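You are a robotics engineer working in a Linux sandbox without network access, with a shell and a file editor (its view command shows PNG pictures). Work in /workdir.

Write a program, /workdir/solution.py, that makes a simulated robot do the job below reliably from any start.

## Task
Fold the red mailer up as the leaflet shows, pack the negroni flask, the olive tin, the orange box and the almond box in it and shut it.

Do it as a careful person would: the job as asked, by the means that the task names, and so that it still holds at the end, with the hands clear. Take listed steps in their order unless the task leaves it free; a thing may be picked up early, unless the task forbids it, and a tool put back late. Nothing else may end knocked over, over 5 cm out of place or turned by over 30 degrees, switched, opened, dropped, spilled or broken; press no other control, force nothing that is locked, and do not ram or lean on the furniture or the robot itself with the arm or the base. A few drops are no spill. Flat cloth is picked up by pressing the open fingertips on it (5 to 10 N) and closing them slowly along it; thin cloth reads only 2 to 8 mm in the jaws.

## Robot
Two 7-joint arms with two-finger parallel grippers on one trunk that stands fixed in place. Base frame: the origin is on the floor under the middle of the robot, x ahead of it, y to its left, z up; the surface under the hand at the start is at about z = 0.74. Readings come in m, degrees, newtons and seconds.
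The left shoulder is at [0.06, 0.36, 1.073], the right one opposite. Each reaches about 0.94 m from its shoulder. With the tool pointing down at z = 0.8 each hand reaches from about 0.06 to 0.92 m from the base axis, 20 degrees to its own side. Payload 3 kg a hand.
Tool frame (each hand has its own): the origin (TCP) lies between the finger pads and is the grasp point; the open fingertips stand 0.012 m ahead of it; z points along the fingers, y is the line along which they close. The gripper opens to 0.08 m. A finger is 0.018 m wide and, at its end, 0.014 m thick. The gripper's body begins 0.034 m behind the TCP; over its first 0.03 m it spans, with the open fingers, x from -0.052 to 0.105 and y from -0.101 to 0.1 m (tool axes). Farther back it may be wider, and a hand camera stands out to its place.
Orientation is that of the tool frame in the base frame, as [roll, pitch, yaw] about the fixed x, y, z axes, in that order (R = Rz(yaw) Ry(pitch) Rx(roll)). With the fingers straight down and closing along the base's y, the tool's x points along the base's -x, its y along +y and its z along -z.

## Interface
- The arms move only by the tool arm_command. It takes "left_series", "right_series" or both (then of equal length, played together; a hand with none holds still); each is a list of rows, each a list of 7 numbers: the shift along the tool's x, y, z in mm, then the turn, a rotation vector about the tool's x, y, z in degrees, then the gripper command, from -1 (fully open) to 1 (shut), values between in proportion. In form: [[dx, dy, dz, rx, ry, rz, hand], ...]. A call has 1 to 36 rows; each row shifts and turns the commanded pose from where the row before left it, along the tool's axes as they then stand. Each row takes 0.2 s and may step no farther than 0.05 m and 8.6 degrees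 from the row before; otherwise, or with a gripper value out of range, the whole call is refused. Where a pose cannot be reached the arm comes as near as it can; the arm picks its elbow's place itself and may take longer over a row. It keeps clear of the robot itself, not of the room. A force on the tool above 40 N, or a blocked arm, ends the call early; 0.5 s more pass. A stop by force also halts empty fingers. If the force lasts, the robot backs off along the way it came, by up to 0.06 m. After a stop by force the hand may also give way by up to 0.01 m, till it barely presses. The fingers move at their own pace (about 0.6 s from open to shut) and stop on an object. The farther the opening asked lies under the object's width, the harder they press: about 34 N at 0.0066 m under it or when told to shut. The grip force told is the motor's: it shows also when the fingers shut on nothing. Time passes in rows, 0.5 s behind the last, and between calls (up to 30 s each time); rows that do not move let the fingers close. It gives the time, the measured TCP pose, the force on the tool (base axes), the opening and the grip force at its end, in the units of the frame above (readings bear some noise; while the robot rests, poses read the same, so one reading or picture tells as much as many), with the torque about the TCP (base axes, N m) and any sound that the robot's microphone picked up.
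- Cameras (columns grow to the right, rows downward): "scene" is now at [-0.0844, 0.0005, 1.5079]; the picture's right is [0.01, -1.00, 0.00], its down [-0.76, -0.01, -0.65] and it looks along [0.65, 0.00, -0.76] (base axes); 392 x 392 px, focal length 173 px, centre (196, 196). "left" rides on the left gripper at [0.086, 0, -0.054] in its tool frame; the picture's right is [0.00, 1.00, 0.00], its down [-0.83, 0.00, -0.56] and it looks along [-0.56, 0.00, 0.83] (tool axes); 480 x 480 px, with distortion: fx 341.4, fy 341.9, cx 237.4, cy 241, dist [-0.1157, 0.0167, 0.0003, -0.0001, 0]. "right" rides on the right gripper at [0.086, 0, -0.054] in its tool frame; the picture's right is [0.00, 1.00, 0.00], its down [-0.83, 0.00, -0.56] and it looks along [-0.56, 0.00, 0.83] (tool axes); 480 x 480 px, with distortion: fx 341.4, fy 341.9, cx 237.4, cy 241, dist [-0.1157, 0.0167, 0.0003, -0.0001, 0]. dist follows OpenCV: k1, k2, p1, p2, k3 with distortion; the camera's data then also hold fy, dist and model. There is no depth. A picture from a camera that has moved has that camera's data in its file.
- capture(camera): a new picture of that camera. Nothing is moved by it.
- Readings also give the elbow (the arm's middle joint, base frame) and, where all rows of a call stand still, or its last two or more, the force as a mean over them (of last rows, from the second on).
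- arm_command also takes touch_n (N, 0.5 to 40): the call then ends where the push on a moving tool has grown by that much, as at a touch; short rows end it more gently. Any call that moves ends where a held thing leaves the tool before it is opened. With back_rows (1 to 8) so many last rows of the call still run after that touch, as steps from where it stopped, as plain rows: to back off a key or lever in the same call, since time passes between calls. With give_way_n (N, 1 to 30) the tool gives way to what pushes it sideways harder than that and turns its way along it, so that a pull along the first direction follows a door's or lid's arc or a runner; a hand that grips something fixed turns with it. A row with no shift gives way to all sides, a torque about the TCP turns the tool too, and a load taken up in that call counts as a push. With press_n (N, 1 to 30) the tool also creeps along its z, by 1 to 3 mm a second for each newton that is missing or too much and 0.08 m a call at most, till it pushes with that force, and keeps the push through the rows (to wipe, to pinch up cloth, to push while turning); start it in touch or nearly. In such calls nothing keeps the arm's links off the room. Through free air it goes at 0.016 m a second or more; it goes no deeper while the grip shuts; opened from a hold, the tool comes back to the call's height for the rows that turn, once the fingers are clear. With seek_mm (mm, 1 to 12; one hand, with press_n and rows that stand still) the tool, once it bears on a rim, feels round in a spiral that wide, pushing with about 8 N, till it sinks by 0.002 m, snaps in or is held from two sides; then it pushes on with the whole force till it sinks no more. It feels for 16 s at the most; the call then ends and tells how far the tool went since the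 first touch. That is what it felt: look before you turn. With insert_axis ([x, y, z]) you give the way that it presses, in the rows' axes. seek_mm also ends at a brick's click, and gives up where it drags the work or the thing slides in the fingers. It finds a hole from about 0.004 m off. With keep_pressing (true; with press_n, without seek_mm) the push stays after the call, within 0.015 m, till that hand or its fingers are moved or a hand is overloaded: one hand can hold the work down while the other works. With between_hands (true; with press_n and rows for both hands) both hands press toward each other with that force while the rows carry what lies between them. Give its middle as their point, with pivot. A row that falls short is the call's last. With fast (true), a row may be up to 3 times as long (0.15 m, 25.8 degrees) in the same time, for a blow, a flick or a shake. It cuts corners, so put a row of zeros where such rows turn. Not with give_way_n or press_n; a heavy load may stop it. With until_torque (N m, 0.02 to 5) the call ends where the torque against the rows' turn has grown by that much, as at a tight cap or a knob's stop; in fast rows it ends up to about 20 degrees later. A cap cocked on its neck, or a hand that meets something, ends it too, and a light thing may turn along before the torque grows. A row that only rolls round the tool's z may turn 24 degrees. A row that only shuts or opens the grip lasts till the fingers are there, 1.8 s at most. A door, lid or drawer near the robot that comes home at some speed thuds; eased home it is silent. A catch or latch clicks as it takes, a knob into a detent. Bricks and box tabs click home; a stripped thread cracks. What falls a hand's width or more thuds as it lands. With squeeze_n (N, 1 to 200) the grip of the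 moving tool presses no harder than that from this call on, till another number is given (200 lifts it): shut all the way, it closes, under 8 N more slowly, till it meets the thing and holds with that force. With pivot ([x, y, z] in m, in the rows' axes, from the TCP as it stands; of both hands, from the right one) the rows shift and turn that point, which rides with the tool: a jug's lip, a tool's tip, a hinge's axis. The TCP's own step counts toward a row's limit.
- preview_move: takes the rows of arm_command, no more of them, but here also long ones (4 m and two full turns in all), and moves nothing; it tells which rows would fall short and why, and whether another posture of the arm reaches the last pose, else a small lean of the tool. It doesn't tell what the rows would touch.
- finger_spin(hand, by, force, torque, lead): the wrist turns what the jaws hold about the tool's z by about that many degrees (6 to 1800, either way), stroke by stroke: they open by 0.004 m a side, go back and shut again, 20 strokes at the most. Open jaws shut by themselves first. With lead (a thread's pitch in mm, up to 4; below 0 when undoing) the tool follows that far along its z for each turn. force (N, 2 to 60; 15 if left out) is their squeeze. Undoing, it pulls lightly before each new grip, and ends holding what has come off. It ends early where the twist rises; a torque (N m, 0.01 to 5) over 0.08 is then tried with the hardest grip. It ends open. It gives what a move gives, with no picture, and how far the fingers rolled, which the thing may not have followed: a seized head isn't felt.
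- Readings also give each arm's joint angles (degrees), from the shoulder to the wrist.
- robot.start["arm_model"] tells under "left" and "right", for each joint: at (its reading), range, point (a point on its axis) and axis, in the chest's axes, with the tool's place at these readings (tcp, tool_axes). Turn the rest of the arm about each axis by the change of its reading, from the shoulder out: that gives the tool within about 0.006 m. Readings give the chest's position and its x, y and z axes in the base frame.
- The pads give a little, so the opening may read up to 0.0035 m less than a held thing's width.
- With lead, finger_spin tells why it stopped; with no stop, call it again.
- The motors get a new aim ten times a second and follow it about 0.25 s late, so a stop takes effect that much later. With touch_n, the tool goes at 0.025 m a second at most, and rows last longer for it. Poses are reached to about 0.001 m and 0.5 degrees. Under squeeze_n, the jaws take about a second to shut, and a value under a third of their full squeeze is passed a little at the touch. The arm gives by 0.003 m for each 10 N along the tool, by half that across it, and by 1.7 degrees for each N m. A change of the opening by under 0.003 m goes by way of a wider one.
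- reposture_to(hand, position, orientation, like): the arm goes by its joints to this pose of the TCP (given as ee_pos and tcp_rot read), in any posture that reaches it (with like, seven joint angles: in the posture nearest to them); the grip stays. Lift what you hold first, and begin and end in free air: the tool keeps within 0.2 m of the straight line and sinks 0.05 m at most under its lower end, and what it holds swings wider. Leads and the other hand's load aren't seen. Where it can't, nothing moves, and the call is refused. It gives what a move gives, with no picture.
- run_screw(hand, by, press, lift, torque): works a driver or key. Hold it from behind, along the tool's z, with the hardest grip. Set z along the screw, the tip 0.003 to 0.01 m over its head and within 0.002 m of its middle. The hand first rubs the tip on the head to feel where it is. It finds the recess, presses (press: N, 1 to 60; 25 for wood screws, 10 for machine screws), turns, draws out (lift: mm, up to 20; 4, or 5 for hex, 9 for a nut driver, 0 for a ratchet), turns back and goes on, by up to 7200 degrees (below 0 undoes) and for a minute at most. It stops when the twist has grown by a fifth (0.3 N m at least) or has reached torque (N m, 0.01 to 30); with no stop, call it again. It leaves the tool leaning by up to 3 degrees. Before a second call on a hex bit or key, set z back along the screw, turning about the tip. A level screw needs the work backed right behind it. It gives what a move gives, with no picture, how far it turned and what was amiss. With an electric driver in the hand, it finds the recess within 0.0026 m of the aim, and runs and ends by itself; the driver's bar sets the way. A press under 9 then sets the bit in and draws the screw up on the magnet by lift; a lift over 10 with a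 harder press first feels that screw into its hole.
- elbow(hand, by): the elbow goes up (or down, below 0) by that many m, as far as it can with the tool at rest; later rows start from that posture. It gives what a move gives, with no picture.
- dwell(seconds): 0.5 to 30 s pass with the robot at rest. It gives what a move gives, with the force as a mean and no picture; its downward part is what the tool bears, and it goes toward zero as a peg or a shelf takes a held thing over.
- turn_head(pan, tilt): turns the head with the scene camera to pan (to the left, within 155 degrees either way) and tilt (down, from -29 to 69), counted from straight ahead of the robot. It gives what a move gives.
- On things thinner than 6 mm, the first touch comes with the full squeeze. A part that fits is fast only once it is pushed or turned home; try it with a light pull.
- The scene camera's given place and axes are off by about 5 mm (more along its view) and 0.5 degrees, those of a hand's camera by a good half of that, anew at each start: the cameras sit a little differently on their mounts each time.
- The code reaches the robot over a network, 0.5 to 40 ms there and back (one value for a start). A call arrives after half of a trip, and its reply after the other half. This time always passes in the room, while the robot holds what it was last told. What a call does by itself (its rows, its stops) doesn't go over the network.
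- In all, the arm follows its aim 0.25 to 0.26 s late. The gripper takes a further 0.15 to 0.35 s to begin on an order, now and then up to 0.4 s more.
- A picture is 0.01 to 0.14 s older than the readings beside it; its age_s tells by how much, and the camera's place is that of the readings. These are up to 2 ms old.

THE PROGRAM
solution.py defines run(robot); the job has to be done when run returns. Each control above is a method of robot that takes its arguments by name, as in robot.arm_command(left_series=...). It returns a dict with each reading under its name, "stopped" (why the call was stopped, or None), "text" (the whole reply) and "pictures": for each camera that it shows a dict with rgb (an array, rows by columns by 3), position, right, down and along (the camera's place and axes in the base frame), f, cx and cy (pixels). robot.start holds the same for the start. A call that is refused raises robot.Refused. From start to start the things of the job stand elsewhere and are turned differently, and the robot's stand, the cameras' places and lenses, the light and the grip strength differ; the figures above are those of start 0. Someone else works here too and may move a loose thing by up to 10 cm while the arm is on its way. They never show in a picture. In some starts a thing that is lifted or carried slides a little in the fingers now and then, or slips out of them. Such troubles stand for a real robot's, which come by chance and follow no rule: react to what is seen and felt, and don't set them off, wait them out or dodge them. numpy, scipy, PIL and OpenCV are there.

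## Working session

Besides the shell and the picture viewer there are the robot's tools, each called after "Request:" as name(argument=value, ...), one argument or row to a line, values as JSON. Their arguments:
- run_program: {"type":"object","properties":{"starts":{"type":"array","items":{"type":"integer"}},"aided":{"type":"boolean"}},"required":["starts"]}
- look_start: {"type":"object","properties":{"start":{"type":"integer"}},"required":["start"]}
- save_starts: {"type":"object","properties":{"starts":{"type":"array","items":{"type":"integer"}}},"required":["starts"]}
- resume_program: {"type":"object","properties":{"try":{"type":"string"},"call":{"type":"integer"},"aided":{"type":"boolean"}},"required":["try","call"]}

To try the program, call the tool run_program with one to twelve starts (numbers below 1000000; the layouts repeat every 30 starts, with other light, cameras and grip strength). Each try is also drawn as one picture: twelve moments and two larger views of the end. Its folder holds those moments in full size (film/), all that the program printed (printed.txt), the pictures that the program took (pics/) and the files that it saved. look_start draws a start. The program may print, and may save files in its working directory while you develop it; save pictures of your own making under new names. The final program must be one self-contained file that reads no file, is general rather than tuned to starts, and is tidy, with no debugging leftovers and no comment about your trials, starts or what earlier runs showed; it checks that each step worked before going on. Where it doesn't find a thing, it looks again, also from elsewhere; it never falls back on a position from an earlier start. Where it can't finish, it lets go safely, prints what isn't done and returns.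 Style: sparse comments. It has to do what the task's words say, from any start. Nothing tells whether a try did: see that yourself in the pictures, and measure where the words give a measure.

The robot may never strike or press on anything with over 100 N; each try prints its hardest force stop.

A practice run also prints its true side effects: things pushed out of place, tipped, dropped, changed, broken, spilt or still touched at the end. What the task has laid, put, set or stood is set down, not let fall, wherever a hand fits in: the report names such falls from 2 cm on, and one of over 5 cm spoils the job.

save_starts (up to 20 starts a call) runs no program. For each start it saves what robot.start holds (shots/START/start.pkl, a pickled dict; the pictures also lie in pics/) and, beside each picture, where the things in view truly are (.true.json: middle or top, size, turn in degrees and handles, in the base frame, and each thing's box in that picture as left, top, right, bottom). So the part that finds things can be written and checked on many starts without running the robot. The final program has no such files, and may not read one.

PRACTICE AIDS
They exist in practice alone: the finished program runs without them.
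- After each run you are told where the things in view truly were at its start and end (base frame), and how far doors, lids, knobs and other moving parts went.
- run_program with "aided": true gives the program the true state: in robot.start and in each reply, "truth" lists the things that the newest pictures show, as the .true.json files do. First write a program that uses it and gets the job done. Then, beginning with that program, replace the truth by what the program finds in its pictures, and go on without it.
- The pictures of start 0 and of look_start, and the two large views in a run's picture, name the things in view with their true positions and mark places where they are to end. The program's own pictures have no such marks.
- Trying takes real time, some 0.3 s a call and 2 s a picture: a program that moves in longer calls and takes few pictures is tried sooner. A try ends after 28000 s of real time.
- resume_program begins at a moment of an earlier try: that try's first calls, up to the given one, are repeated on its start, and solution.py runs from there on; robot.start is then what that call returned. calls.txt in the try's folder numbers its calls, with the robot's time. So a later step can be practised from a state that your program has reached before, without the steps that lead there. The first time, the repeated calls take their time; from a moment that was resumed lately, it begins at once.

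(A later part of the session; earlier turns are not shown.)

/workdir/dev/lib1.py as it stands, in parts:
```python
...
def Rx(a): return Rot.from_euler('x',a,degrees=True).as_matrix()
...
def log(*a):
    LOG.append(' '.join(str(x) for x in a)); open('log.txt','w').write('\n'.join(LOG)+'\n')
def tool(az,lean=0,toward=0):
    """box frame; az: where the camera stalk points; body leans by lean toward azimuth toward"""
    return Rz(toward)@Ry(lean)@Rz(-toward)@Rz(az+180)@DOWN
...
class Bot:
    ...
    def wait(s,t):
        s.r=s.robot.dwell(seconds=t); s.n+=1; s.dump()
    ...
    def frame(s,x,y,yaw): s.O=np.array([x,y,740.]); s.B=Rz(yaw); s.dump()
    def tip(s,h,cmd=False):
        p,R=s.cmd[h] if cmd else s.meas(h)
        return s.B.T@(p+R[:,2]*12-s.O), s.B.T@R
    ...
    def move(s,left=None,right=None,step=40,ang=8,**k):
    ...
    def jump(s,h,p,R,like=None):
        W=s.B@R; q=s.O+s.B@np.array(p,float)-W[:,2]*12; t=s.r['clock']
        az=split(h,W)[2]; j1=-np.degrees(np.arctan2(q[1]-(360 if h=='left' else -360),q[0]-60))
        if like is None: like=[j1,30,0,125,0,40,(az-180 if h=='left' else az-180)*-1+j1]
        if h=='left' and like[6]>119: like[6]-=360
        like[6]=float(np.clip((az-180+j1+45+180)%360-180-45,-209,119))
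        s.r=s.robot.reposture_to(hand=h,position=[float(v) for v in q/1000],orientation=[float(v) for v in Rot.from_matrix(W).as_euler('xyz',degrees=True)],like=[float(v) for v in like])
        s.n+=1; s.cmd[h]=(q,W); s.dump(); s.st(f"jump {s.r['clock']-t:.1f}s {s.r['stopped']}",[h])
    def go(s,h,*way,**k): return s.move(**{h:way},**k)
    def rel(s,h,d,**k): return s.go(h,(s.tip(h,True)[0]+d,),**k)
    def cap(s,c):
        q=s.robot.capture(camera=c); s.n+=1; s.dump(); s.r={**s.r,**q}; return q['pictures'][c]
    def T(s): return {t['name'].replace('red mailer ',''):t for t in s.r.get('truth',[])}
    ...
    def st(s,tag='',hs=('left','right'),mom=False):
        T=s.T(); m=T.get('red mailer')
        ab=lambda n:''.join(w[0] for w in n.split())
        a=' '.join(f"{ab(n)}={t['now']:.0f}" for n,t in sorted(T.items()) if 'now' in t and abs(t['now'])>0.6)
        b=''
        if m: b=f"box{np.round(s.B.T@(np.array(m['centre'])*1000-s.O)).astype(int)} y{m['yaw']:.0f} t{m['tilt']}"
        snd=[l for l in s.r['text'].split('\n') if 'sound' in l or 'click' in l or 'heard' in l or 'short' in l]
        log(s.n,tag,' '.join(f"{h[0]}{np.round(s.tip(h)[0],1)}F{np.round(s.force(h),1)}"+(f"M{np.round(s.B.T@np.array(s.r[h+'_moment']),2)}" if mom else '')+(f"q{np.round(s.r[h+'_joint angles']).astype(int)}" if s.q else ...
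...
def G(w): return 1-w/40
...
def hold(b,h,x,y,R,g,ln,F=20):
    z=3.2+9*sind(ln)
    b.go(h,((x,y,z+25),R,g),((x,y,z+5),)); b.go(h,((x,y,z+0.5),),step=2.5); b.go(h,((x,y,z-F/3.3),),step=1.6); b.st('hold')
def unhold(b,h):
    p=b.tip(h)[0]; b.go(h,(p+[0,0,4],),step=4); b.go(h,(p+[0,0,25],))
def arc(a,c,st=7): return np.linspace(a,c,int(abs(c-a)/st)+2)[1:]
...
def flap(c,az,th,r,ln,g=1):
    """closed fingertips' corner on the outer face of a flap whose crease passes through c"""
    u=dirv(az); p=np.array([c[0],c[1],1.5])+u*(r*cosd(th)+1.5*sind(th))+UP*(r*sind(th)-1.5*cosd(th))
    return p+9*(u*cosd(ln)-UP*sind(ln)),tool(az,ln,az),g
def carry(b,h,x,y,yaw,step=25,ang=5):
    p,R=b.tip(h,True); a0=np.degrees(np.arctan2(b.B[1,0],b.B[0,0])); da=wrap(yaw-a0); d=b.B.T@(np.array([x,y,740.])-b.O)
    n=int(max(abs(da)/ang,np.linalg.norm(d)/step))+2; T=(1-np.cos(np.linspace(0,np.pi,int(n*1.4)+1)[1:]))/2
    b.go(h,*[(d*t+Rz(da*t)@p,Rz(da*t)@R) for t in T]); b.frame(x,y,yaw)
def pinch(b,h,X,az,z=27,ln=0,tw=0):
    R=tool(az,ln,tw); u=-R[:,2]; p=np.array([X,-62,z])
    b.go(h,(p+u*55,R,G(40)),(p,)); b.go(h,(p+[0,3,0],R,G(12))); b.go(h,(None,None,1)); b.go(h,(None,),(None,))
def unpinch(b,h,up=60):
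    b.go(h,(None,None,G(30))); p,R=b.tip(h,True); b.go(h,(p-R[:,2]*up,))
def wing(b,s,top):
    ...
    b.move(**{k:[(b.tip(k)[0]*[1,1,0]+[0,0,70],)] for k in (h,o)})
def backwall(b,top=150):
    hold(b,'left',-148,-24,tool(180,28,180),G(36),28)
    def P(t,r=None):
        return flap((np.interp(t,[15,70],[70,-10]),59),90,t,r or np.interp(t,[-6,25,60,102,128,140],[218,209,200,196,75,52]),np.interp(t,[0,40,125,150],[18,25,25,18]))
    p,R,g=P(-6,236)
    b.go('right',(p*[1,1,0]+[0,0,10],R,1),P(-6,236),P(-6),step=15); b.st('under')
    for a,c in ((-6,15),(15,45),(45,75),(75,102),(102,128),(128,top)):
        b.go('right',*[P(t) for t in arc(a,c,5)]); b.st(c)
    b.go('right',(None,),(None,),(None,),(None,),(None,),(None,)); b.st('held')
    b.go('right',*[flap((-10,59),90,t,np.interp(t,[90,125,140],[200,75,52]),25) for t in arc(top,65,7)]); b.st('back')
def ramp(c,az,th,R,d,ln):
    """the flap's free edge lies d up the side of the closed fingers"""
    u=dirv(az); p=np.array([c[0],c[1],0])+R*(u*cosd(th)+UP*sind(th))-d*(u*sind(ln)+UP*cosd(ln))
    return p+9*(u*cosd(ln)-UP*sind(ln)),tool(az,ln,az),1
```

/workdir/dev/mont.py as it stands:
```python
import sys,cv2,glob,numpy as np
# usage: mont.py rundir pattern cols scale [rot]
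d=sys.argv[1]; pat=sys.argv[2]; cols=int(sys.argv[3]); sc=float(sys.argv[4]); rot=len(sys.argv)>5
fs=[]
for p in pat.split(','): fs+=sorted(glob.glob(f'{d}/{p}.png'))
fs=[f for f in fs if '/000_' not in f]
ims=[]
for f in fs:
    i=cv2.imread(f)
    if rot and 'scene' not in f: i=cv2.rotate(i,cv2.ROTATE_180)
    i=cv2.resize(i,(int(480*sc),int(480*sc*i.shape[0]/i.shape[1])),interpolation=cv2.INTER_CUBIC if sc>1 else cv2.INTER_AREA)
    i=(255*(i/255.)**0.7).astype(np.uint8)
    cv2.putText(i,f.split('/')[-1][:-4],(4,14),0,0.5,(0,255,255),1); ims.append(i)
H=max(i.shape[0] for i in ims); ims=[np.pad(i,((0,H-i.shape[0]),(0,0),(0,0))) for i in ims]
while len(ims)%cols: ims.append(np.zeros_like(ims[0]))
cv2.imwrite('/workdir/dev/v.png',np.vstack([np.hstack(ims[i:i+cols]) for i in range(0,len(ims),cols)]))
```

```bash
cd /workdir; python3 - <<'E'
s=open('dev/lib1.py').read()
a=s.index('def backwall'); c=s.index('def ramp')
s=s[:a]+s[c:]+'''
def turn(p,R,c,Q,d=(0,0,0)): return np.array(c)+Q@(p-c)+d,Q@R
def backwall(b,top=150,X=-40):
    c=(X,59); p0,R0=b.tip('left',True); E=lambda t,d,ln: ramp(c,90,t,224,d,ln)
    p,R,g=E(12.6,15,45)
    b.move(left=[(p0+[0,0,30],),turn(p0,R0,np.array([0,-59,0]),Rx(30),(0,0,90))],right=[(p+[0,45,40],R,1),(p+[0,45,0],)]); b.wait(1); b.cap('scene'); b.st('lifted'); log(b.T()['tuck flap'])
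    b.go('right',(p,))
    b.go('left',(p0+[0,0,20],R0),(p0,),step=20,ang=5); b.st('down')
    unpinch(b,'left'); b.go('left',((-148,-24,100),tool(180,28,180),G(36)))
    hold(b,'left',-148,-24,tool(180,28,180),G(36),28)
    b.go('right',*[E(t,np.interp(t,[12,35],[15,9]),np.interp(t,[12,30],[45,55])) for t in arc(12.6,35,4)]); b.st(35)
    P=lambda t: flap(c,90,t,np.interp(t,[35,70,100,125],[215,185,100,54]),np.interp(t,[80,140],[55,18]))
    for a,e in ((35,70),(70,100),(100,125),(125,top)):
        b.go('right',*[P(t) for t in arc(a,e,5)]); b.st(e)
    b.go('right',*[(None,)]*10); b.st('held')
    b.go('right',*[P(t) for t in arc(top,70,7)]); b.st('back')
'''
open('dev/lib1.py','w').write(s)
E
dev/mk 030 52 <<'E'
def main(robot):
    b=Bot(robot); b.q=True
    b.rel('left',[0,0,2]); carry(b,'left',435,90,180); b.rel('left',[0,0,-2])
    backwall(b); b.cap('scene')
E
```

```text
(no output)
```

Request:
resume_program(
  try="030_start11",
  call=52,
  aided=true,
)

```text
start 11: the program ran to its end; ended at 73 s after 5 calls; force stops 1, the hardest at 40 N; side effects: parcel front is still touched; picture: runs/034_start11/film.png
truly, at the start (base frame, m): red mailer middle [0.482, -0.016, 0.741], turned -97.0 degrees; negroni flask middle [0.531, 0.361, 0.749], turned -60.0 degrees; red mailer inside top [0.486, -0.017, 0.743], turned -97.0 degrees; olive tin middle [0.663, 0.245, 0.749], turned -61.0 degrees; orange box middle [0.517, -0.364, 0.749], turned -146.0 degrees; almond box middle [0.693, -0.383, 0.75], turned -96.0 degrees; red mailer right back ear middle [0.554, -0.147, 0.741], turned to 0.0 degrees (shut 90.0, open 0.0); red mailer right lid wing middle [0.645, -0.145, 0.741], turned to 0.0 degrees (shut 90.0, open 0.0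); red mailer left inner wall middle [0.505, 0.175, 0.741], turned to 0.0 degrees (shut 90.0, open 0.0); red mailer left wall top middle [0.501, 0.143, 0.741], turned to 0.0 degrees (shut 90.0, open 0.0); red mailer right inner wall middle [0.459, -0.208, 0.741], turned to 0.0 degrees (shut 90.0, open 0.0); red mailer right wall top middle [0.463, -0.176, 0.741], turned to 0.0 degrees (shut 90.0, open 0.0); red mailer left back ear middle [0.583, 0.093, 0.741], turned to 0.0 degrees (shut 90.0, open 0.0); red mailer right outer wall middle [0.467, -0.144, 0.741], turned to -0.0 degrees (shut 90.0, open 0.0); red mailer left outer wall middle [0.497, 0.111, 0.741], turned to -0.0 degrees (shut 90.0, open 0.0); red mailer left lid wing middle [0.67, 0.07, 0.741], turned to 0.0 degrees (shut 90.0, open 0.0)
truly, at the end (base frame, m): red mailer middle [0.434, 0.093, 0.815], turned 180.0 degrees; negroni flask middle [0.531, 0.361, 0.749], turned -60.0 degrees; red mailer inside top [0.434, 0.089, 0.815], turned 180.0 degrees; olive tin middle [0.663, 0.245, 0.749], turned -61.0 degrees; red mailer front wall middle [0.435, 0.165, 0.855], turned to 45.5 degrees (shut 90.0, open 0.0); red mailer left front ear middle [0.555, 0.168, 0.851], turned to -11.6 degrees (shut 90.0, open 0.0); red mailer tuck flap middle [0.432, -0.157, 0.748], turned to 0.1 degrees (shut 90.0, open 0.0); red mailer left outer wall middle [0.562, 0.092, 0.814], turned to 0.1 degrees (shut 90.0, open 0.0); red mailer right front ear middle [0.314, 0.169, 0.852], turned to -11.6 degrees (shut 90.0, open 0.0); red mailer left wall top middle [0.595, 0.092, 0.814], turned to -0.0 degrees (shut 90.0, open 0.0); red mailer lid middle [0.433, -0.076, 0.77], turned to 0.3 degrees (shut 90.0, open 0.0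); red mailer left lid wing middle [0.542, -0.078, 0.769], turned to 0.2 degrees (shut 90.0, open 0.0); red mailer right outer wall middle [0.306, 0.094, 0.815], turned to -0.0 degrees (shut 90.0, open 0.0); red mailer back wall middle [0.434, 0.008, 0.792], turned to -0.1 degrees (shut 90.0, open 0.0); red mailer left inner wall middle [0.627, 0.092, 0.814], turned to -0.0 degrees (shut 90.0, open 0.0); red mailer left back ear middle [0.555, 0.008, 0.792], turned to 0.5 degrees (shut 90.0, open 0.0)
truly, parts that move: red mailer right back ear turns from 90 (shut) to 0 (open) degrees: 0 at the start, 0 to 0 on the way, 0 at the end; red mailer right lid wing turns from 90 (shut) to 0 (open) degrees: 0 at the start, 0 to 0 on the way, 0 at the end; red mailer left inner wall turns from 90 (shut) to 0 (open) degrees: 0 at the start, 0 to 0 on the way, -0 at the end; red mailer left wall top turns from 90 (shut) to 0 (open) degrees: 0 at the start, 0 to 0 on the way, -0 at the end; red mailer right inner wall turns from 90 (shut) to 0 (open) degrees: 0 at the start, 0 to 0 on the way, 0 at the end; red mailer right wall top turns from 90 (shut) to 0 (open) degrees: 0 at the start, 0 to 0.3 on the way, 0.3 at the end; red mailer left back ear turns from 90 (shut) to 0 (open) degrees: 0 at the start, 0 to 0.5 on the way, 0.5 at the end; red mailer right outer wall turns from 90 (shut) to 0 (open) degrees: -0 at the start, -0 to -0 on the way, -0 at the end
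```

```bash
cd /workdir; dev/lg
```

```text
19:56:38
STOP stopped in row 7 (right hand): the force on the tool passed its limit at 40 N (the readings are from after the stop); the commanded pose is now the measured one
56 stop l[-25.2 -73.5 113.4]F[0.3 0.7 -0.1]q[6 6 16 148 63 30 -36] r[-39.8 317.3 39.]F[0.3 -0.6 -0.1]q[-30 26 34 143 68 33 -153] box[1 -3 75] y180 t15 fw=46 lfe=-12 rfe=-12
aborted
```

```bash
cd /workdir; python3 - <<'E'
s=open('dev/lib1.py').read()
s=s.replace("Rx(30),(0,0,90))]","Rx(25),(0,0,185))]").replace("b.go('left',(p0+[0,0,20],R0),(p0,),step=20,ang=5)","b.go('left',(p0+[0,0,20],R0),(p0,),step=25,ang=5)")
open('dev/lib1.py','w').write(s)
E
dev/mk 030 52 <<'E'
def main(robot):
    b=Bot(robot); b.q=True
    b.rel('left',[0,0,2]); carry(b,'left',435,150,180); b.rel('left',[0,0,-2])
    backwall(b); b.cap('scene')
E
```

```text
(no output)
```

Request:
resume_program(
  try="030_start11",
  call=52,
  aided=true,
)

```text
start 11: the program ran to its end; ended at 104 s after 22 calls; force stops 0; side effects: parcel left side is still touched; picture: runs/035_start11/film.png
truly, at the start (base frame, m): red mailer middle [0.482, -0.016, 0.741], turned -97.0 degrees; negroni flask middle [0.531, 0.361, 0.749], turned -60.0 degrees; red mailer inside top [0.486, -0.017, 0.743], turned -97.0 degrees; olive tin middle [0.663, 0.245, 0.749], turned -61.0 degrees; orange box middle [0.517, -0.364, 0.749], turned -146.0 degrees; almond box middle [0.693, -0.383, 0.75], turned -96.0 degrees; red mailer right back ear middle [0.554, -0.147, 0.741], turned to 0.0 degrees (shut 90.0, open 0.0); red mailer right lid wing middle [0.645, -0.145, 0.741], turned to 0.0 degrees (shut 90.0, open 0.0); red mailer left inner wall middle [0.505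, 0.175, 0.741], turned to 0.0 degrees (shut 90.0, open 0.0); red mailer left wall top middle [0.501, 0.143, 0.741], turned to 0.0 degrees (shut 90.0, open 0.0); red mailer right inner wall middle [0.459, -0.208, 0.741], turned to 0.0 degrees (shut 90.0, open 0.0); red mailer right wall top middle [0.463, -0.176, 0.741], turned to 0.0 degrees (shut 90.0, open 0.0); red mailer left back ear middle [0.583, 0.093, 0.741], turned to 0.0 degrees (shut 90.0, open 0.0); red mailer right outer wall middle [0.467, -0.144, 0.741], turned to -0.0 degrees (shut 90.0, open 0.0); red mailer left outer wall middle [0.497, 0.111, 0.741], turned to -0.0 degrees (shut 90.0, open 0.0); red mailer left lid wing middle [0.67, 0.07, 0.741], turned to 0.0 degrees (shut 90.0, open 0.0)
truly, at the end (base frame, m): red mailer middle [0.436, 0.152, 0.742], turned -180.0 degrees; negroni flask middle [0.531, 0.361, 0.749], turned -60.0 degrees; red mailer inside top [0.436, 0.148, 0.743], turned -180.0 degrees; olive tin middle [0.663, 0.245, 0.749], turned -61.0 degrees; orange box middle [0.517, -0.364, 0.749], turned -146.0 degrees; almond box middle [0.693, -0.383, 0.75], turned -96.0 degrees; red mailer left wall top middle [0.596, 0.152, 0.741], turned to 0.7 degrees (shut 90.0, open 0.0); red mailer left outer wall middle [0.564, 0.152, 0.741], turned to -0.1 degrees (shut 90.0, open 0.0); red mailer left inner wall middle [0.629, 0.152, 0.742], turned to -0.0 degrees (shut 90.0, open 0.0); red mailer left front ear middle [0.556, 0.22, 0.769], turned to -11.6 degrees (shut 90.0, open 0.0); red mailer left back ear middle [0.557, 0.065, 0.742], turned to 0.4 degrees (shut 90.0, open 0.0); red mailer front wall middle [0.435, 0.214, 0.771], turned to 82.8 degrees (shut 90.0, open 0.0);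 red mailer lid middle [0.436, -0.024, 0.742], turned to 0.1 degrees (shut 90.0, open 0.0); red mailer back wall middle [0.436, 0.063, 0.742], turned to -0.1 degrees (shut 90.0, open 0.0); red mailer left lid wing middle [0.545, -0.024, 0.742], turned to 0.2 degrees (shut 90.0, open 0.0); red mailer tuck flap middle [0.436, -0.107, 0.742], turned to 0.1 degrees (shut 90.0, open 0.0)
truly, parts that move: red mailer right back ear turns from 90 (shut) to 0 (open) degrees: 0 at the start, 0 to 0.2 on the way, 0.2 at the end; red mailer right lid wing turns from 90 (shut) to 0 (open) degrees: 0 at the start, 0 to 0.2 on the way, 0.2 at the end; red mailer left inner wall turns from 90 (shut) to 0 (open) degrees: 0 at the start, 0 to 0 on the way, -0 at the end; red mailer left wall top turns from 90 (shut) to 0 (open) degrees: 0 at the start, 0 to 0.7 on the way, 0.7 at the end; red mailer right inner wall turns from 90 (shut) to 0 (open) degrees: 0 at the start, 0 to 0 on the way, 0 at the end; red mailer right wall top turns from 90 (shut) to 0 (open) degrees: 0 at the start, 0 to 0.3 on the way, 0.3 at the end; red mailer left back ear turns from 90 (shut) to 0 (open) degrees: 0 at the start, 0 to 0.5 on the way, 0.4 at the end; red mailer right outer wall turns from 90 (shut) to 0 (open) degrees: -0 at the start, -0 to 0.1 on the way, 0.1 at the end
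```

```bash
cd /workdir; dev/lg
```

```text
19:59:02
58 lifted l[-25.4 -71.2 208.7]F[-0.1 0.3 -0.6]q[17 -12 -5 152 38 41 -16] r[-39.4 318.1 30.8]F[1.1 0. -0.5]q[-28 32 42 141 73 25 -153] box[0 -5 163] y-180 t21 fw=44 lfe=-12 rfe=-12
{'name': 'red mailer tuck flap', 'centre': [0.436, -0.087, 0.811], 'handles': [[0.436, -0.104, 0.805]], 'moves': 'turns', 'axis': [-1.0, 0.0, 0.0], 'pivot': [0.436, -0.063, 0.821], 'now': 0.1, 'shut_open': [90.0, 0.0]}
60 down l[-25.7 -61.1 28.1]F[3.6 -1.8 8.]q[28 19 -6 149 9 12 14] r[-38.7 273.4 30.4]F[0. -0.1 0.1]q[-25 35 45 138 78 20 -153] box[0 -2 2] y-180 t0 fw=90 lfe=-12 rfe=-12
66 hold l[-148.1 -24.4 7.]F[3.3 -2.6 14.5]q[3 46 16 99 -4 63 -161] r[-38.5 273.3 30.5]F[-0.1 -0.1 -0.2]q[-25 35 45 138 78 20 -153] box[0 -2 2] y-180 t0 fw=83 lfe=-12 lwt=1
67 35 l[-148.2 -24.4 7.]F[2.9 -0.9 14.1]q[3 46 16 99 -4 63 -161] r[-39.5 239.2 114.]F[-0.5 -0.9 -0.3]q[-32 24 53 141 82 34 -149] box[0 -2 2] y-180 t0 fw=83 lfe=-12 lwt=1
68 70 l[-148.2 -24.4 7.]F[4.7 -1.3 15.5]q[3 46 16 99 -4 63 -161] r[-39.8 128.1 166.2]F[0.9 -0.1 0.5]q[-21 23 58 134 86 26 -139] box[0 -2 2] y-180 t0 fw=83 lfe=-12 lwt=1
69 100 l[-148.2 -24.4 7.]F[3.8 -0.8 15.]q[3 46 16 99 -4 63 -161] r[-40.3 49.6 92.8]F[-0.3 0.2 0.]q[5 37 45 121 72 8 -124] box[0 -2 2] y-180 t0 fw=83 lfe=-12 lwt=1
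70 125 l[-148.3 -24.3 7.]F[3.6 -0.3 13.7]q[3 46 16 99 -4 63 -161] r[-39.9 37.8 40.7]F[-0.5 0.2 0.4]q[32 37 19 118 49 10 -92] box[0 -2 2] y-180 t0 fw=83 lfe=-12 lwt=1
71 150 l[-148.3 -24.3 7.]F[4.5 -0.5 15.6]q[3 46 16 99 -4 63 -161] r[-39.1 22.2 24.8]F[-0.2 -0.4 -0.4]q[48 39 3 113 35 16 -74] box[0 -2 2] y-180 t0 fw=83 lfe=-12 lwt=1
72 held l[-148.4 -24.3 7.]F[3.6 -0.4 14.7]q[3 46 16 99 -4 63 -161] r[-39.3 22.3 25.1]F[-0.5 -0.2 0.8]q[48 39 3 113 35 16 -74] box[-1 -2 2] y-180 t0 fw=83 lfe=-12 lwt=1
73 back l[-148.5 -24.2 7.]F[2.8 -2.2 13.2]q[3 46 16 99 -4 63 -161] r[-38. 131.3 169.1]F[-0.5 1. 0.2]q[-26 25 63 135 84 24 -138] box[-1 -2 2] y-180 t0 fw=83 lfe=-12 lwt=1
```

```bash
cd /workdir; python3 - <<'E'
s=open('dev/lib1.py').read()
a=s.index('def backwall')
s=s[:a]+'''
def backwall(b,top=150,X=-40):
    c=(X,59); p0,R0=b.tip('left',True); E=lambda t,d: ramp(c,90,t,224,d,55); C=np.array([0,-59,0])
    p,R,g=E(18,16); H=lambda ln,z,y=0: turn(p0,R0,C,Rx(ln),(0,y,z))
    b.move(left=[H(0,30),H(43,115,-8)],right=[(p+[0,45,40],R,1),(p+[0,45,0],)]); b.wait(0.7); b.cap('scene'); b.st('lifted'); log(b.T()['tuck flap'])
    b.go('right',(p,))
    b.go('left',H(36,75,-10),H(15,40,-8),H(0,0,-3),step=20,ang=4); b.st('down')
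    unpinch(b,'left'); b.go('left',((-148,-24,100),tool(180,28,180),G(36)))
    hold(b,'left',-148,-24,tool(180,28,180),G(36),28)
    b.go('right',*[E(t,np.interp(t,[18,35],[16,12])) for t in arc(18,35,4)]); b.st(35)
    P=lambda t: flap(c,90,t,np.interp(t,[35,70,100,125],[212,185,100,54]),np.interp(t,[80,140],[55,18]))
    for a,e in ((35,70),(70,100),(100,125),(125,top)):
        b.go('right',*[P(t) for t in arc(a,e,5)]); b.st(e)
    b.go('right',*[(None,)]*10); b.st('held')
    b.go('right',*[P(t) for t in arc(top,70,7)]); b.st('back')
'''
open('dev/lib1.py','w').write(s)
E
cat runs/035_start11/calls.txt | sed -n 52,58p; dev/mk 035 55 <<'E'
def main(robot):
    b=Bot(robot); b.q=True; b.frame(435,150,180)
    backwall(b); b.cap('scene')
E
```

```text
52 67.8 s arm_command
53 68.5 s arm_command
54 70.8 s arm_command
55 71.7 s arm_command
56 73.6 s arm_command
57 75.1 s dwell
58 75.1 s capture
```

Request:
resume_program(
  try="035_start11",
  call=55,
  aided=true,
)

```text
start 11: the program ran to its end; ended at 106 s after 19 calls; force stops 0; side effects: parcel front is still touched; parcel left front ear is still touched; parcel left dust is still touched; picture: runs/036_start11/film.png
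truly, at the start (base frame, m): red mailer middle [0.482, -0.016, 0.741], turned -97.0 degrees; negroni flask middle [0.531, 0.361, 0.749], turned -60.0 degrees; red mailer inside top [0.486, -0.017, 0.743], turned -97.0 degrees; olive tin middle [0.663, 0.245, 0.749], turned -61.0 degrees; orange box middle [0.517, -0.364, 0.749], turned -146.0 degrees; almond box middle [0.693, -0.383, 0.75], turned -96.0 degrees; red mailer right back ear middle [0.554, -0.147, 0.741], turned to 0.0 degrees (shut 90.0, open 0.0); red mailer right lid wing middle [0.645, -0.145, 0.741], turned to 0.0 degrees (shut 90.0, open 0.0); red mailer left inner wall middle [0.505, 0.175, 0.741], turned to 0.0 degrees (shut 90.0, open 0.0); red mailer left wall top middle [0.501, 0.143, 0.741], turned to 0.0 degrees (shut 90.0, open 0.0); red mailer right inner wall middle [0.459, -0.208, 0.741], turned to 0.0 degrees (shut 90.0, open 0.0); red mailer right wall top middle [0.463, -0.176, 0.741], turned to 0.0 degrees (shut 90.0, open 0.0); red mailer left back ear middle [0.583, 0.093, 0.741], turned to 0.0 degrees (shut 90.0, open 0.0); red mailer right outer wall middle [0.467, -0.144, 0.741], turned to -0.0 degrees (shut 90.0, open 0.0); red mailer left outer wall middle [0.497, 0.111, 0.741], turned to -0.0 degrees (shut 90.0, open 0.0); red mailer left lid wing middle [0.67, 0.07, 0.741], turned to 0.0 degrees (shut 90.0, open 0.0)
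truly, at the end (base frame, m): red mailer middle [0.49, 0.171, 0.743], turned 165.0 degrees; negroni flask middle [0.531, 0.361, 0.749], turned -60.0 degrees; red mailer inside top [0.489, 0.167, 0.744], turned 165.0 degrees; olive tin middle [0.664, 0.245, 0.749], turned -60.0 degrees; orange box middle [0.517, -0.364, 0.749], turned -146.0 degrees; almond box middle [0.693, -0.383, 0.75], turned -96.0 degrees; red mailer left outer wall middle [0.614, 0.138, 0.743], turned to 0.4 degrees (shut 90.0, open 0.0); red mailer left front ear middle [0.626, 0.213, 0.764], turned to -10.1 degrees (shut 90.0, open 0.0); red mailer left wall top middle [0.646, 0.129, 0.743], turned to -0.3 degrees (shut 90.0, open 0.0); red mailer left back ear middle [0.595, 0.093, 0.77], turned to 0.2 degrees (shut 90.0, open 0.0); red mailer left inner wall middle [0.677, 0.121, 0.743], turned to -0.3 degrees (shut 90.0, open 0.0); red mailer left lid wing middle [0.589, 0.125, 0.855], turned to -19.8 degrees (shut 90.0, open 0.0); red mailer front wall middle [0.509, 0.241, 0.767], turned to 64.0 degrees (shut 90.0, open 0.0); red mailer back wall middle [0.478, 0.125, 0.772], turned to 111.0 degrees (shut 90.0, open 0.0); red mailer lid middle [0.487, 0.158, 0.851], turned to 2.1 degrees (shut 90.0, open 0.0); red mailer tuck flap middle [0.496, 0.191, 0.927], turned to -0.9 degrees (shut 90.0, open 0.0)
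truly, parts that move: red mailer right back ear turns from 90 (shut) to 0 (open) degrees: 0 at the start, 0 to 0.2 on the way, 0.2 at the end; red mailer right lid wing turns from 90 (shut) to 0 (open) degrees: 0 at the start, 0 to 0.2 on the way, 0.2 at the end; red mailer left inner wall turns from 90 (shut) to 0 (open) degrees: 0 at the start, -0.3 to 0 on the way, -0.3 at the end; red mailer left wall top turns from 90 (shut) to 0 (open) degrees: 0 at the start, -0.4 to 0 on the way, -0.3 at the end; red mailer right inner wall turns from 90 (shut) to 0 (open) degrees: 0 at the start, 0 to 0 on the way, 0 at the end; red mailer right wall top turns from 90 (shut) to 0 (open) degrees: 0 at the start, 0 to 0.3 on the way, 0.3 at the end; red mailer left back ear turns from 90 (shut) to 0 (open) degrees: 0 at the start, 0 to 0.5 on the way, 0.2 at the end; red mailer right outer wall turns from 90 (shut) to 0 (open) degrees: -0 at the start, -0 to 1.1 on the way, 0.5 at the end
```

```bash
cd /workdir; dev/lg
```

```text
20:01:53
58 lifted l[-25.7 -85.9 134.1]F[-0.1 -0.4 0.1]q[-3 3 7 150 67 48 -52] r[-38.9 310.1 50.2]F[-0.1 -0. -0.7]q[-27 29 36 140 78 39 -158] box[0 -9 109] y-180 t5 fw=42 lfe=-12 rfe=-12
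{'name': 'red mailer tuck flap', 'centre': [0.435, -0.099, 0.827], 'handles': [[0.435, -0.117, 0.826]], 'moves': 'turns', 'axis': [-1.0, 0.0, 0.0], 'pivot': [0.435, -0.073, 0.829], 'now': 0.1, 'shut_open': [90.0, 0.0]}
60 down l[-25. -63.1 28.4]F[2.3 -1.9 7.1]q[33 19 -10 149 16 13 9] r[-39.3 265.3 51.1]F[-0.3 3.4 0.8]q[-23 31 39 138 84 35 -158] box[1 -4 9] y-180 t7 bw=4 fw=98 lfe=-12 low=1 l=3 rfe=-12 row=1
66 hold l[-151.5 -24.9 14.5]F[8.3 -7.6 33.]q[10 44 9 100 0 63 -162] r[-38.4 264.6 51.]F[-0.6 0.5 -0.1]q[-23 31 39 138 84 35 -158] box[-57 -13 9] y169 t6 bw=4 fw=72 lfe=-11 low=2 l=4
67 35 l[-151.5 -25.1 14.6]F[7.3 -7.2 32.9]q[9 44 9 100 0 63 -162] r[-38. 237.4 112.4]F[-0.5 1.3 0.1]q[-23 20 44 141 85 38 -149] box[-57 -15 9] y168 t7 bw=13 fw=72 lfe=-11 low=1 l=12 tf=3
68 70 l[-151.8 -25.1 14.4]F[6.9 -6.5 32.4]q[9 44 9 100 0 63 -162] r[-39.2 128.5 166.1]F[0.5 1.8 0.6]q[-14 20 50 134 89 30 -139] box[-57 -15 8] y168 t6 bw=51 fw=72 lfe=-11 low=1 l=11 tf=2
69 100 l[-152.6 -24.8 13.9]F[5. -5.7 29.8]q[10 44 9 100 0 62 -162] r[-39.3 50.2 93.4]F[1.6 2.4 2.]q[8 35 41 121 76 10 -126] box[-56 -16 2] y167 t0 bw=89 fw=65 lfe=-12 low=1 l=3 tf=-1
70 125 l[-153.6 -25.4 13.9]F[0.5 -4.8 28.2]q[9 44 9 99 0 63 -162] r[-39.7 37.9 44.2]F[0.2 4.4 5.2]q[33 37 18 118 51 11 -93] box[-56 -19 1] y166 t0 bw=103 fw=64 lfe=-11 llw=-11 low=1 l=-3
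71 150 l[-153.6 -25.9 13.6]F[0. -8. 27.6]q[9 44 9 99 0 63 -162] r[-42.6 22.4 32.3]F[-2.9 5.3 13.3]q[48 38 2 113 37 17 -74] box[-56 -20 1] y166 t0 bw=127 fw=63 lfe=-11 llw=-35 l=-10
72 held l[-153.7 -25.9 13.6]F[0.2 -7.9 28.5]q[9 44 9 99 0 63 -162] r[-42.5 22.3 32.1]F[-2.4 4.3 12.3]q[48 38 2 113 37 17 -74] box[-56 -20 1] y166 t0 bw=127 fw=63 lfe=-10 llw=-35 l=-10
73 back l[-153.9 -25.5 13.5]F[-2. -5.6 26.7]q[9 44 9 99 0 63 -162] r[-39.7 130. 168.6]F[0. -0.1 0.3]q[-19 21 55 134 86 28 -138] box[-55 -21 3] y165 t1 bw=111 fw=64 lfe=-10 llw=-20 l=2 tf=-1
```

```bash
cd /workdir; ls runs/036_start11/film; sed -n 58,67p runs/036_start11/calls.txt; python3 - <<'E'
import cv2,glob,numpy as np
fs=sorted(glob.glob('runs/036_start11/film/*.png')); print(cv2.imread(fs[0]).shape)
ims=[cv2.resize(cv2.imread(f)[130:260,110:280],None,fx=2,fy=2,interpolation=cv2.INTER_CUBIC) for f in fs[:12]]
cv2.imwrite('dev/v.png',np.vstack([np.hstack(ims[i:i+4]) for i in (0,4,8)]))
E
```

```text
00_69s.png
01_74s.png
02_75s.png
03_75s.png
04_81s.png
05_87s.png
06_92s.png
07_98s.png
08_106s.png
09_106s.png
10_106s.png
11_106s.png
58 75.0 s capture
59 76.0 s arm_command
60 79.0 s arm_command
61 80.9 s arm_command
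62 81.8 s arm_command
63 87.0 s arm_command
64 88.1 s arm_command
65 89.0 s arm_command
66 90.5 s arm_command
67 92.1 s arm_command
(400, 640, 3)
```

View /workdir/dev/v.png

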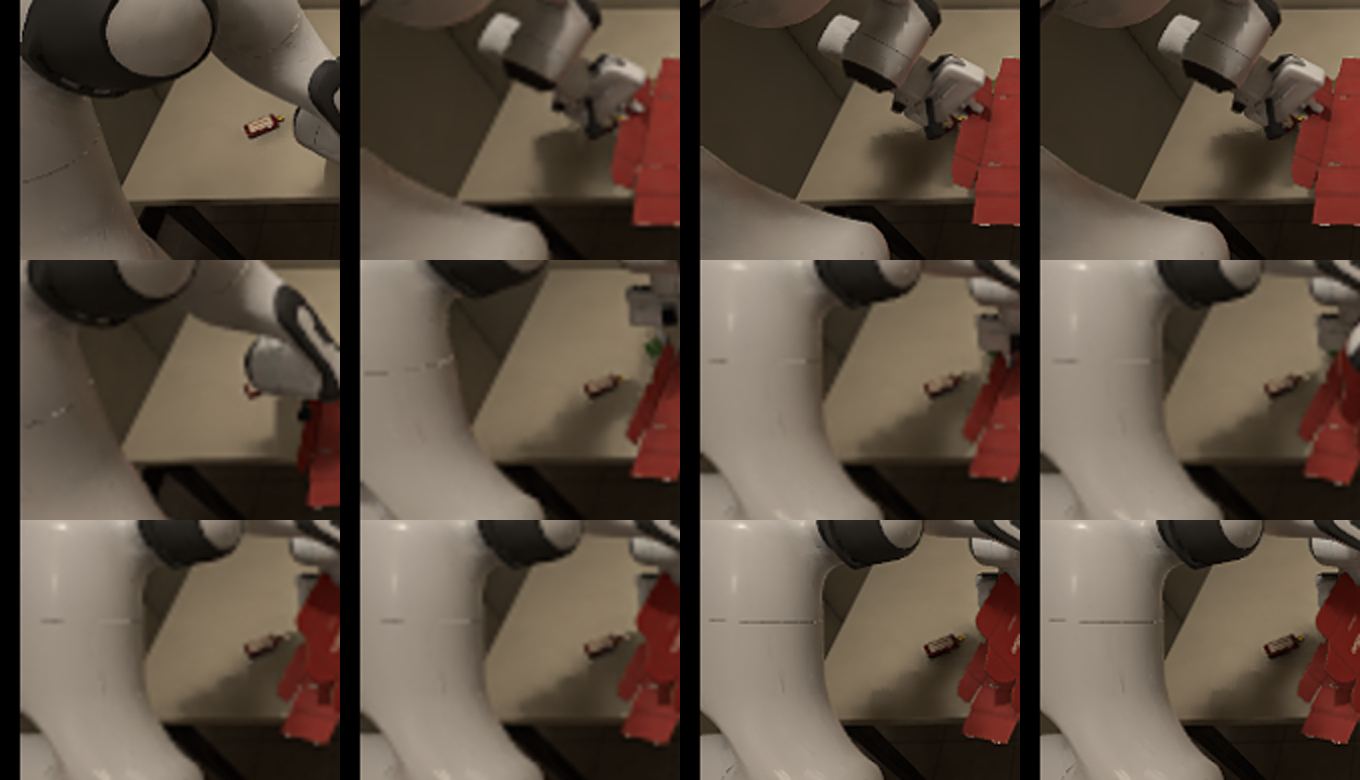

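```bash
cd /workdir; python3 - <<'E'
s=open('dev/lib1.py').read()
s=s.replace("""    unpinch(b,'left'); b.go('left',((-148,-24,100),tool(180,28,180),G(36)))
    hold(b,'left',-148,-24,tool(180,28,180),G(36),28)
    b.go('right',*[E""","""    b.go('left',(None,None,G(30))); b.st('opened'); b.rel('left',[0,0,60]); b.st('up'); b.go('left',((-150,-20,100),tool(180,28,180),G(30))); b.st('over')
    b.go('left',((-150,-20,35),)); b.st('35')
    hold(b,'left',-150,-20,tool(180,28,180),G(30),28)
    b.go('right',*[E""").replace("H(0,0,-3)","H(0,1,-1)")
open('dev/lib1.py','w').write(s)
E
dev/mk 028 44 <<'E'
def main(robot):
    b=Bot(robot); L=['left']; b.q=False
    unhold(b,'right')
    b.move(left=[((72,-110,100),None,G(36))],right=[((-40,100,90),None,1),((-60,240,160),tool(90))])
    b.jump('left',(-25,-62,110),tool(180))
    pinch(b,'left',-25,180)
    b.rel('left',[0,0,2]); carry(b,'left',425,120,180); b.rel('left',[0,0,-2])
    backwall(b); b.cap('scene')
E
```

```text
(no output)
```

Request:
resume_program(
  try="028_start11",
  call=44,
  aided=true,
)

```text
start 11: the program ran to its end; ended at 88 s after 23 calls; force stops 0; side effects: parcel front is still touched; parcel flap is still touched; picture: runs/037_start11/film.png
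truly, at the start (base frame, m): red mailer middle [0.482, -0.016, 0.741], turned -97.0 degrees; negroni flask middle [0.531, 0.361, 0.749], turned -60.0 degrees; red mailer inside top [0.486, -0.017, 0.743], turned -97.0 degrees; olive tin middle [0.663, 0.245, 0.749], turned -61.0 degrees; orange box middle [0.517, -0.364, 0.749], turned -146.0 degrees; almond box middle [0.693, -0.383, 0.75], turned -96.0 degrees; red mailer right back ear middle [0.554, -0.147, 0.741], turned to 0.0 degrees (shut 90.0, open 0.0); red mailer right lid wing middle [0.645, -0.145, 0.741], turned to 0.0 degrees (shut 90.0, open 0.0); red mailer left inner wall middle [0.505, 0.175, 0.741], turned to 0.0 degrees (shut 90.0, open 0.0); red mailer left wall top middle [0.501, 0.143, 0.741], turned to 0.0 degrees (shut 90.0, open 0.0); red mailer right inner wall middle [0.459, -0.208, 0.741], turned to 0.0 degrees (shut 90.0, open 0.0); red mailer right wall top middle [0.463, -0.176, 0.741], turned to 0.0 degrees (shut 90.0, open 0.0); red mailer left back ear middle [0.583, 0.093, 0.741], turned to 0.0 degrees (shut 90.0, open 0.0); red mailer right outer wall middle [0.467, -0.144, 0.741], turned to -0.0 degrees (shut 90.0, open 0.0); red mailer left outer wall middle [0.497, 0.111, 0.741], turned to -0.0 degrees (shut 90.0, open 0.0); red mailer left lid wing middle [0.67, 0.07, 0.741], turned to 0.0 degrees (shut 90.0, open 0.0)
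truly, at the end (base frame, m): red mailer middle [0.527, 0.103, 0.753], turned 157.0 degrees; negroni flask middle [0.531, 0.361, 0.749], turned -60.0 degrees; red mailer inside top [0.525, 0.099, 0.755], turned 157.0 degrees; olive tin middle [0.663, 0.245, 0.749], turned -61.0 degrees; orange box middle [0.517, -0.364, 0.749], turned -146.0 degrees; almond box middle [0.693, -0.383, 0.75], turned -96.0 degrees; red mailer front wall middle [0.553, 0.163, 0.77], turned to 86.3 degrees (shut 90.0, open 0.0); red mailer tuck flap middle [0.428, -0.126, 0.821], turned to 0.7 degrees (shut 90.0, open 0.0); red mailer lid middle [0.46, -0.053, 0.796], turned to 3.0 degrees (shut 90.0, open 0.0); red mailer left outer wall middle [0.645, 0.053, 0.754], turned to 3.2 degrees (shut 90.0, open 0.0); red mailer left lid wing middle [0.559, -0.097, 0.796], turned to 0.2 degrees (shut 90.0, open 0.0); red mailer left wall top middle [0.675, 0.04, 0.756], turned to -0.1 degrees (shut 90.0, open 0.0); red mailer back wall middle [0.493, 0.023, 0.772], turned to 2.9 degrees (shut 90.0, open 0.0); red mailer right front ear middle [0.444, 0.215, 0.767], turned to -11.6 degrees (shut 90.0, open 0.0); red mailer left inner wall middle [0.705, 0.027, 0.758], turned to -0.0 degrees (shut 90.0, open 0.0); red mailer left back ear middle [0.604, -0.023, 0.771], turned to 0.5 degrees (shut 90.0, open 0.0)
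truly, parts that move: red mailer right back ear turns from 90 (shut) to 0 (open) degrees: 0 at the start, 0 to 0.2 on the way, 0.2 at the end; red mailer right lid wing turns from 90 (shut) to 0 (open) degrees: 0 at the start, 0 to 0.2 on the way, 0.2 at the end; red mailer left inner wall turns from 90 (shut) to 0 (open) degrees: 0 at the start, 0 to 0 on the way, -0 at the end; red mailer left wall top turns from 90 (shut) to 0 (open) degrees: 0 at the start, -0.1 to 0 on the way, -0.1 at the end; red mailer right inner wall turns from 90 (shut) to 0 (open) degrees: 0 at the start, 0 to 0.1 on the way, 0.1 at the end; red mailer right wall top turns from 90 (shut) to 0 (open) degrees: 0 at the start, 0 to 0.3 on the way, 0.3 at the end; red mailer left back ear turns from 90 (shut) to 0 (open) degrees: 0 at the start, 0 to 0.5 on the way, 0.5 at the end; red mailer right outer wall turns from 90 (shut) to 0 (open) degrees: -0 at the start, -0.1 to -0 on the way, -0.1 at the end
```

```bash
cd /workdir; dev/lg
```

```text
20:05:13
48 jump 5.4s None l[-24.8 -62.1 110.3]F[0.5 -0.3 0.] box[0 1 1] y-178 t0 fw=83 lfe=-12 rfe=-12
58 lifted l[-25.4 -86. 134.]F[-0.3 0.4 -0.1] r[-40.1 310.5 50.6]F[-0.5 0.5 -0.7] box[1 -9 109] y180 t5 fw=42 lfe=-12 rfe=-12
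{'name': 'red mailer tuck flap', 'centre': [0.424, -0.128, 0.827], 'handles': [[0.424, -0.146, 0.825]], 'moves': 'turns', 'axis': [-1.0, 0.0, 0.0], 'pivot': [0.424, -0.102, 0.829], 'now': 0.1, 'shut_open': [90.0, 0.0]}
60 down l[-25.4 -61.2 28.6]F[0.5 -1.1 1.8] r[-39.2 264.9 51.6]F[0.1 1.5 -0.5] box[1 -2 10] y-180 t9 bw=3 fw=98 lfe=-12 low=1 l=3 rfe=-12
61 opened l[-25.2 -60.4 28.1]F[-0. 0.4 -0.1] r[-39.3 265.1 51.6]F[0. -0.2 -0.2] box[1 -2 10] y-180 t9 bw=3 fw=82 lfe=-12 low=1 l=3 rfe=-12
62 up l[-25.4 -60.6 88.]F[0.5 -0.4 -0.2] r[-39.5 265.2 51.5]F[-0.3 0.5 0.1] box[-15 -8 45] y179 t21 bw=2 fw=84 lfe=-12 l=2 rfe=-12
63 over l[-150.7 -19.3 101.4]F[0.6 -1.1 0.1] r[-39.1 265.3 51.8]F[-0.1 2.2 0.5] box[-117 12 52] y156 t14 bw=3 fw=99 lfe=-12 l=3 rfe=-12 tf=1
64 35 l[-150.4 -20. 35.]F[-0.3 -0.5 0.4] r[-39.1 264.5 51.6]F[1.3 1. -0.1] box[-101 16 13] y157 t11 bw=3 fw=94 lfe=-12 l=3 rfe=-12 tf=1
FAR left 16.430369838879642 clock: 88.2
left joints allow a turn about the tool's z of: [80.0, -310.0]
aborted
```

```bash
cd /workdir; dev/mk 037 61 <<'E'
def main(robot):
    b=Bot(robot); log(b.r['left_grip_width']); b.cap('left'); b.cap('right')
    for i in range(3):
        b.rel('left',[0,0,14]); b.st(i); log(b.r['left_grip_width']); b.cap('left'); b.cap('right')
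E
```

```text
(no output)
```

Request:
resume_program(
  try="037_start11",
  call=61,
  aided=true,
)

```text
start 11: the program ran to its end; ended at 85 s after 11 calls; force stops 0; side effects: parcel front is still touched; parcel flap is still touched; picture: runs/038_start11/film.png
truly, at the start (base frame, m): red mailer middle [0.482, -0.016, 0.741], turned -97.0 degrees; negroni flask middle [0.531, 0.361, 0.749], turned -60.0 degrees; red mailer inside top [0.486, -0.017, 0.743], turned -97.0 degrees; olive tin middle [0.663, 0.245, 0.749], turned -61.0 degrees; orange box middle [0.517, -0.364, 0.749], turned -146.0 degrees; almond box middle [0.693, -0.383, 0.75], turned -96.0 degrees; red mailer right back ear middle [0.554, -0.147, 0.741], turned to 0.0 degrees (shut 90.0, open 0.0); red mailer right lid wing middle [0.645, -0.145, 0.741], turned to 0.0 degrees (shut 90.0, open 0.0); red mailer left inner wall middle [0.505, 0.175, 0.741], turned to 0.0 degrees (shut 90.0, open 0.0); red mailer left wall top middle [0.501, 0.143, 0.741], turned to 0.0 degrees (shut 90.0, open 0.0); red mailer right inner wall middle [0.459, -0.208, 0.741], turned to 0.0 degrees (shut 90.0, open 0.0); red mailer right wall top middle [0.463, -0.176, 0.741], turned to 0.0 degrees (shut 90.0, open 0.0); red mailer left back ear middle [0.583, 0.093, 0.741], turned to 0.0 degrees (shut 90.0, open 0.0); red mailer right outer wall middle [0.467, -0.144, 0.741], turned to -0.0 degrees (shut 90.0, open 0.0); red mailer left outer wall middle [0.497, 0.111, 0.741], turned to -0.0 degrees (shut 90.0, open 0.0); red mailer left lid wing middle [0.67, 0.07, 0.741], turned to 0.0 degrees (shut 90.0, open 0.0)
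truly, at the end (base frame, m): red mailer middle [0.436, 0.126, 0.775], turned 180.0 degrees; negroni flask middle [0.531, 0.361, 0.749], turned -60.0 degrees; red mailer inside top [0.435, 0.122, 0.776], turned 180.0 degrees; olive tin middle [0.663, 0.245, 0.749], turned -61.0 degrees; orange box middle [0.517, -0.364, 0.749], turned -146.0 degrees; red mailer front wall middle [0.43, 0.19, 0.799], turned to 83.9 degrees (shut 90.0, open 0.0); red mailer tuck flap middle [0.427, -0.131, 0.804], turned to 0.4 degrees (shut 90.0, open 0.0); red mailer left front ear middle [0.547, 0.194, 0.828], turned to -11.6 degrees (shut 90.0, open 0.0); red mailer lid middle [0.43, -0.049, 0.792], turned to 2.2 degrees (shut 90.0, open 0.0); red mailer left outer wall middle [0.559, 0.125, 0.808], turned to 0.6 degrees (shut 90.0, open 0.0); red mailer left lid wing middle [0.535, -0.05, 0.821], turned to 0.2 degrees (shut 90.0, open 0.0); red mailer right front ear middle [0.314, 0.195, 0.765], turned to -11.6 degrees (shut 90.0, open 0.0); red mailer back wall middle [0.434, 0.037, 0.781], turned to 2.2 degrees (shut 90.0, open 0.0); red mailer left wall top middle [0.591, 0.125, 0.817], turned to 0.0 degrees (shut 90.0, open 0.0); red mailer right outer wall middle [0.312, 0.127, 0.741], turned to -0.1 degrees (shut 90.0, open 0.0); red mailer left back ear middle [0.551, 0.038, 0.813], turned to 0.5 degrees (shut 90.0, open 0.0)
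truly, parts that move: red mailer right back ear turns from 90 (shut) to 0 (open) degrees: 0 at the start, 0 to 0.2 on the way, 0.2 at the end; red mailer right lid wing turns from 90 (shut) to 0 (open) degrees: 0 at the start, 0 to 0.2 on the way, 0.2 at the end; red mailer left inner wall turns from 90 (shut) to 0 (open) degrees: 0 at the start, 0 to 0 on the way, 0 at the end; red mailer left wall top turns from 90 (shut) to 0 (open) degrees: 0 at the start, 0 to 0 on the way, 0 at the end; red mailer right inner wall turns from 90 (shut) to 0 (open) degrees: 0 at the start, 0 to 0.1 on the way, 0.1 at the end; red mailer right wall top turns from 90 (shut) to 0 (open) degrees: 0 at the start, 0 to 0.3 on the way, 0.3 at the end; red mailer left back ear turns from 90 (shut) to 0 (open) degrees: 0 at the start, 0 to 0.5 on the way, 0.5 at the end; red mailer right outer wall turns from 90 (shut) to 0 (open) degrees: -0 at the start, -0.1 to -0 on the way, -0.1 at the end
```

```bash
cd /workdir; dev/lg; python3 dev/mont.py runs/038_start11 'pics/*left,pics/*right' 4 0.6 r
```

```text
20:09:27
0.0299
64 0 l[-24.9 -60. 42.4]F[-0.3 0.5 0.5] r[-38.6 264.4 51.6]F[-0.1 0.1 0.2] box[-3 -3 19] y-179 t9 bw=2 fw=83 lfe=-12 l=2
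0.0299
67 1 l[-26. -60.2 56.1]F[-0.6 -0.5 -0.4] r[-38.6 264.3 51.6]F[0.5 0.5 -0.3] box[-7 -4 27] y-180 t12 bw=2 fw=84 lfe=-12 l=2
0.0299
70 2 l[-26. -60.7 69.4]F[0. -0.5 -0.9] r[-38.7 264.4 51.5]F[0.3 0.5 -0.8] box[-11 -6 34] y180 t16 bw=2 fw=84 lfe=-12 l=2
0.0299
```

View /workdir/dev/v.png

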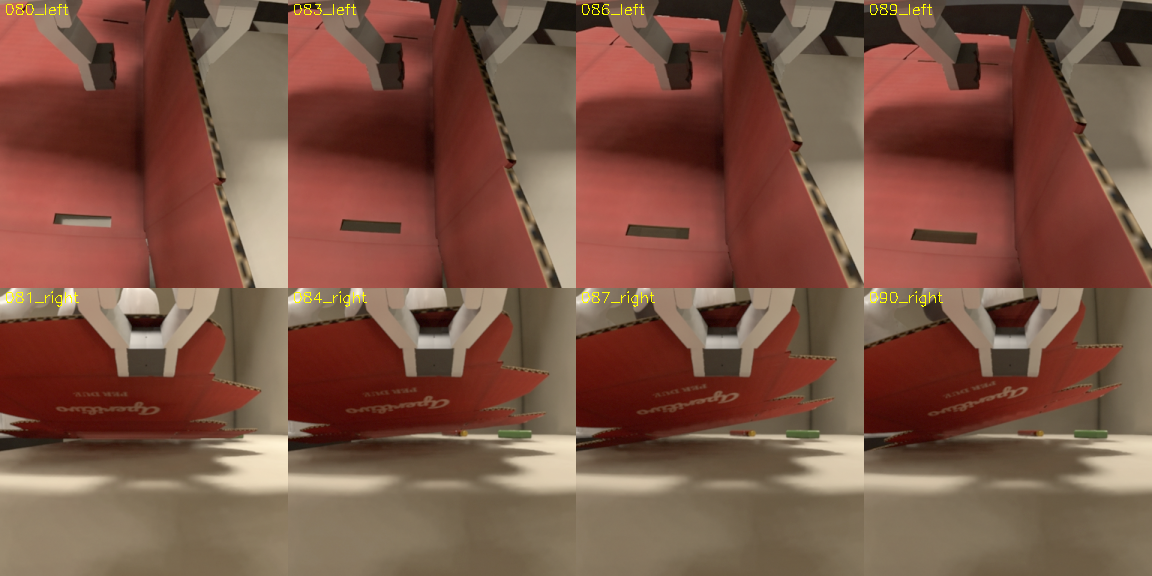

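```bash
cd /workdir; python3 - <<'E'
s=open('dev/lib1.py').read()
a=s.index("    b.go('left',(None,None,G(30))); b.st('opened')"); c=s.index("    hold(b,'left',-150")
s=s[:a]+"def backwall2(b,top=150,X=-40):\n    c=(X,59); E=lambda t,d: ramp(c,90,t,224,d,55)\n    unpinch(b,'left'); b.go('left',((-150,-20,90),tool(180,28,180),G(30))); b.st('over')\n"+s[c:]
s=s.replace("b.go(h,(None,None,G(30))); p,R=b.tip(h,True); b.go(h,(p-R[:,2]*up,))","b.go(h,(None,None,G(55))); p,R=b.tip(h,True); p=p+[0,-8,0]; b.go(h,(p,),(p-R[:,2]*up,))")
open('dev/lib1.py','w').write(s)
E
dev/mk 037 61 <<'E'
def main(robot):
    b=Bot(robot); backwall2(b); b.cap('scene')
E
```

```text
(no output)
```

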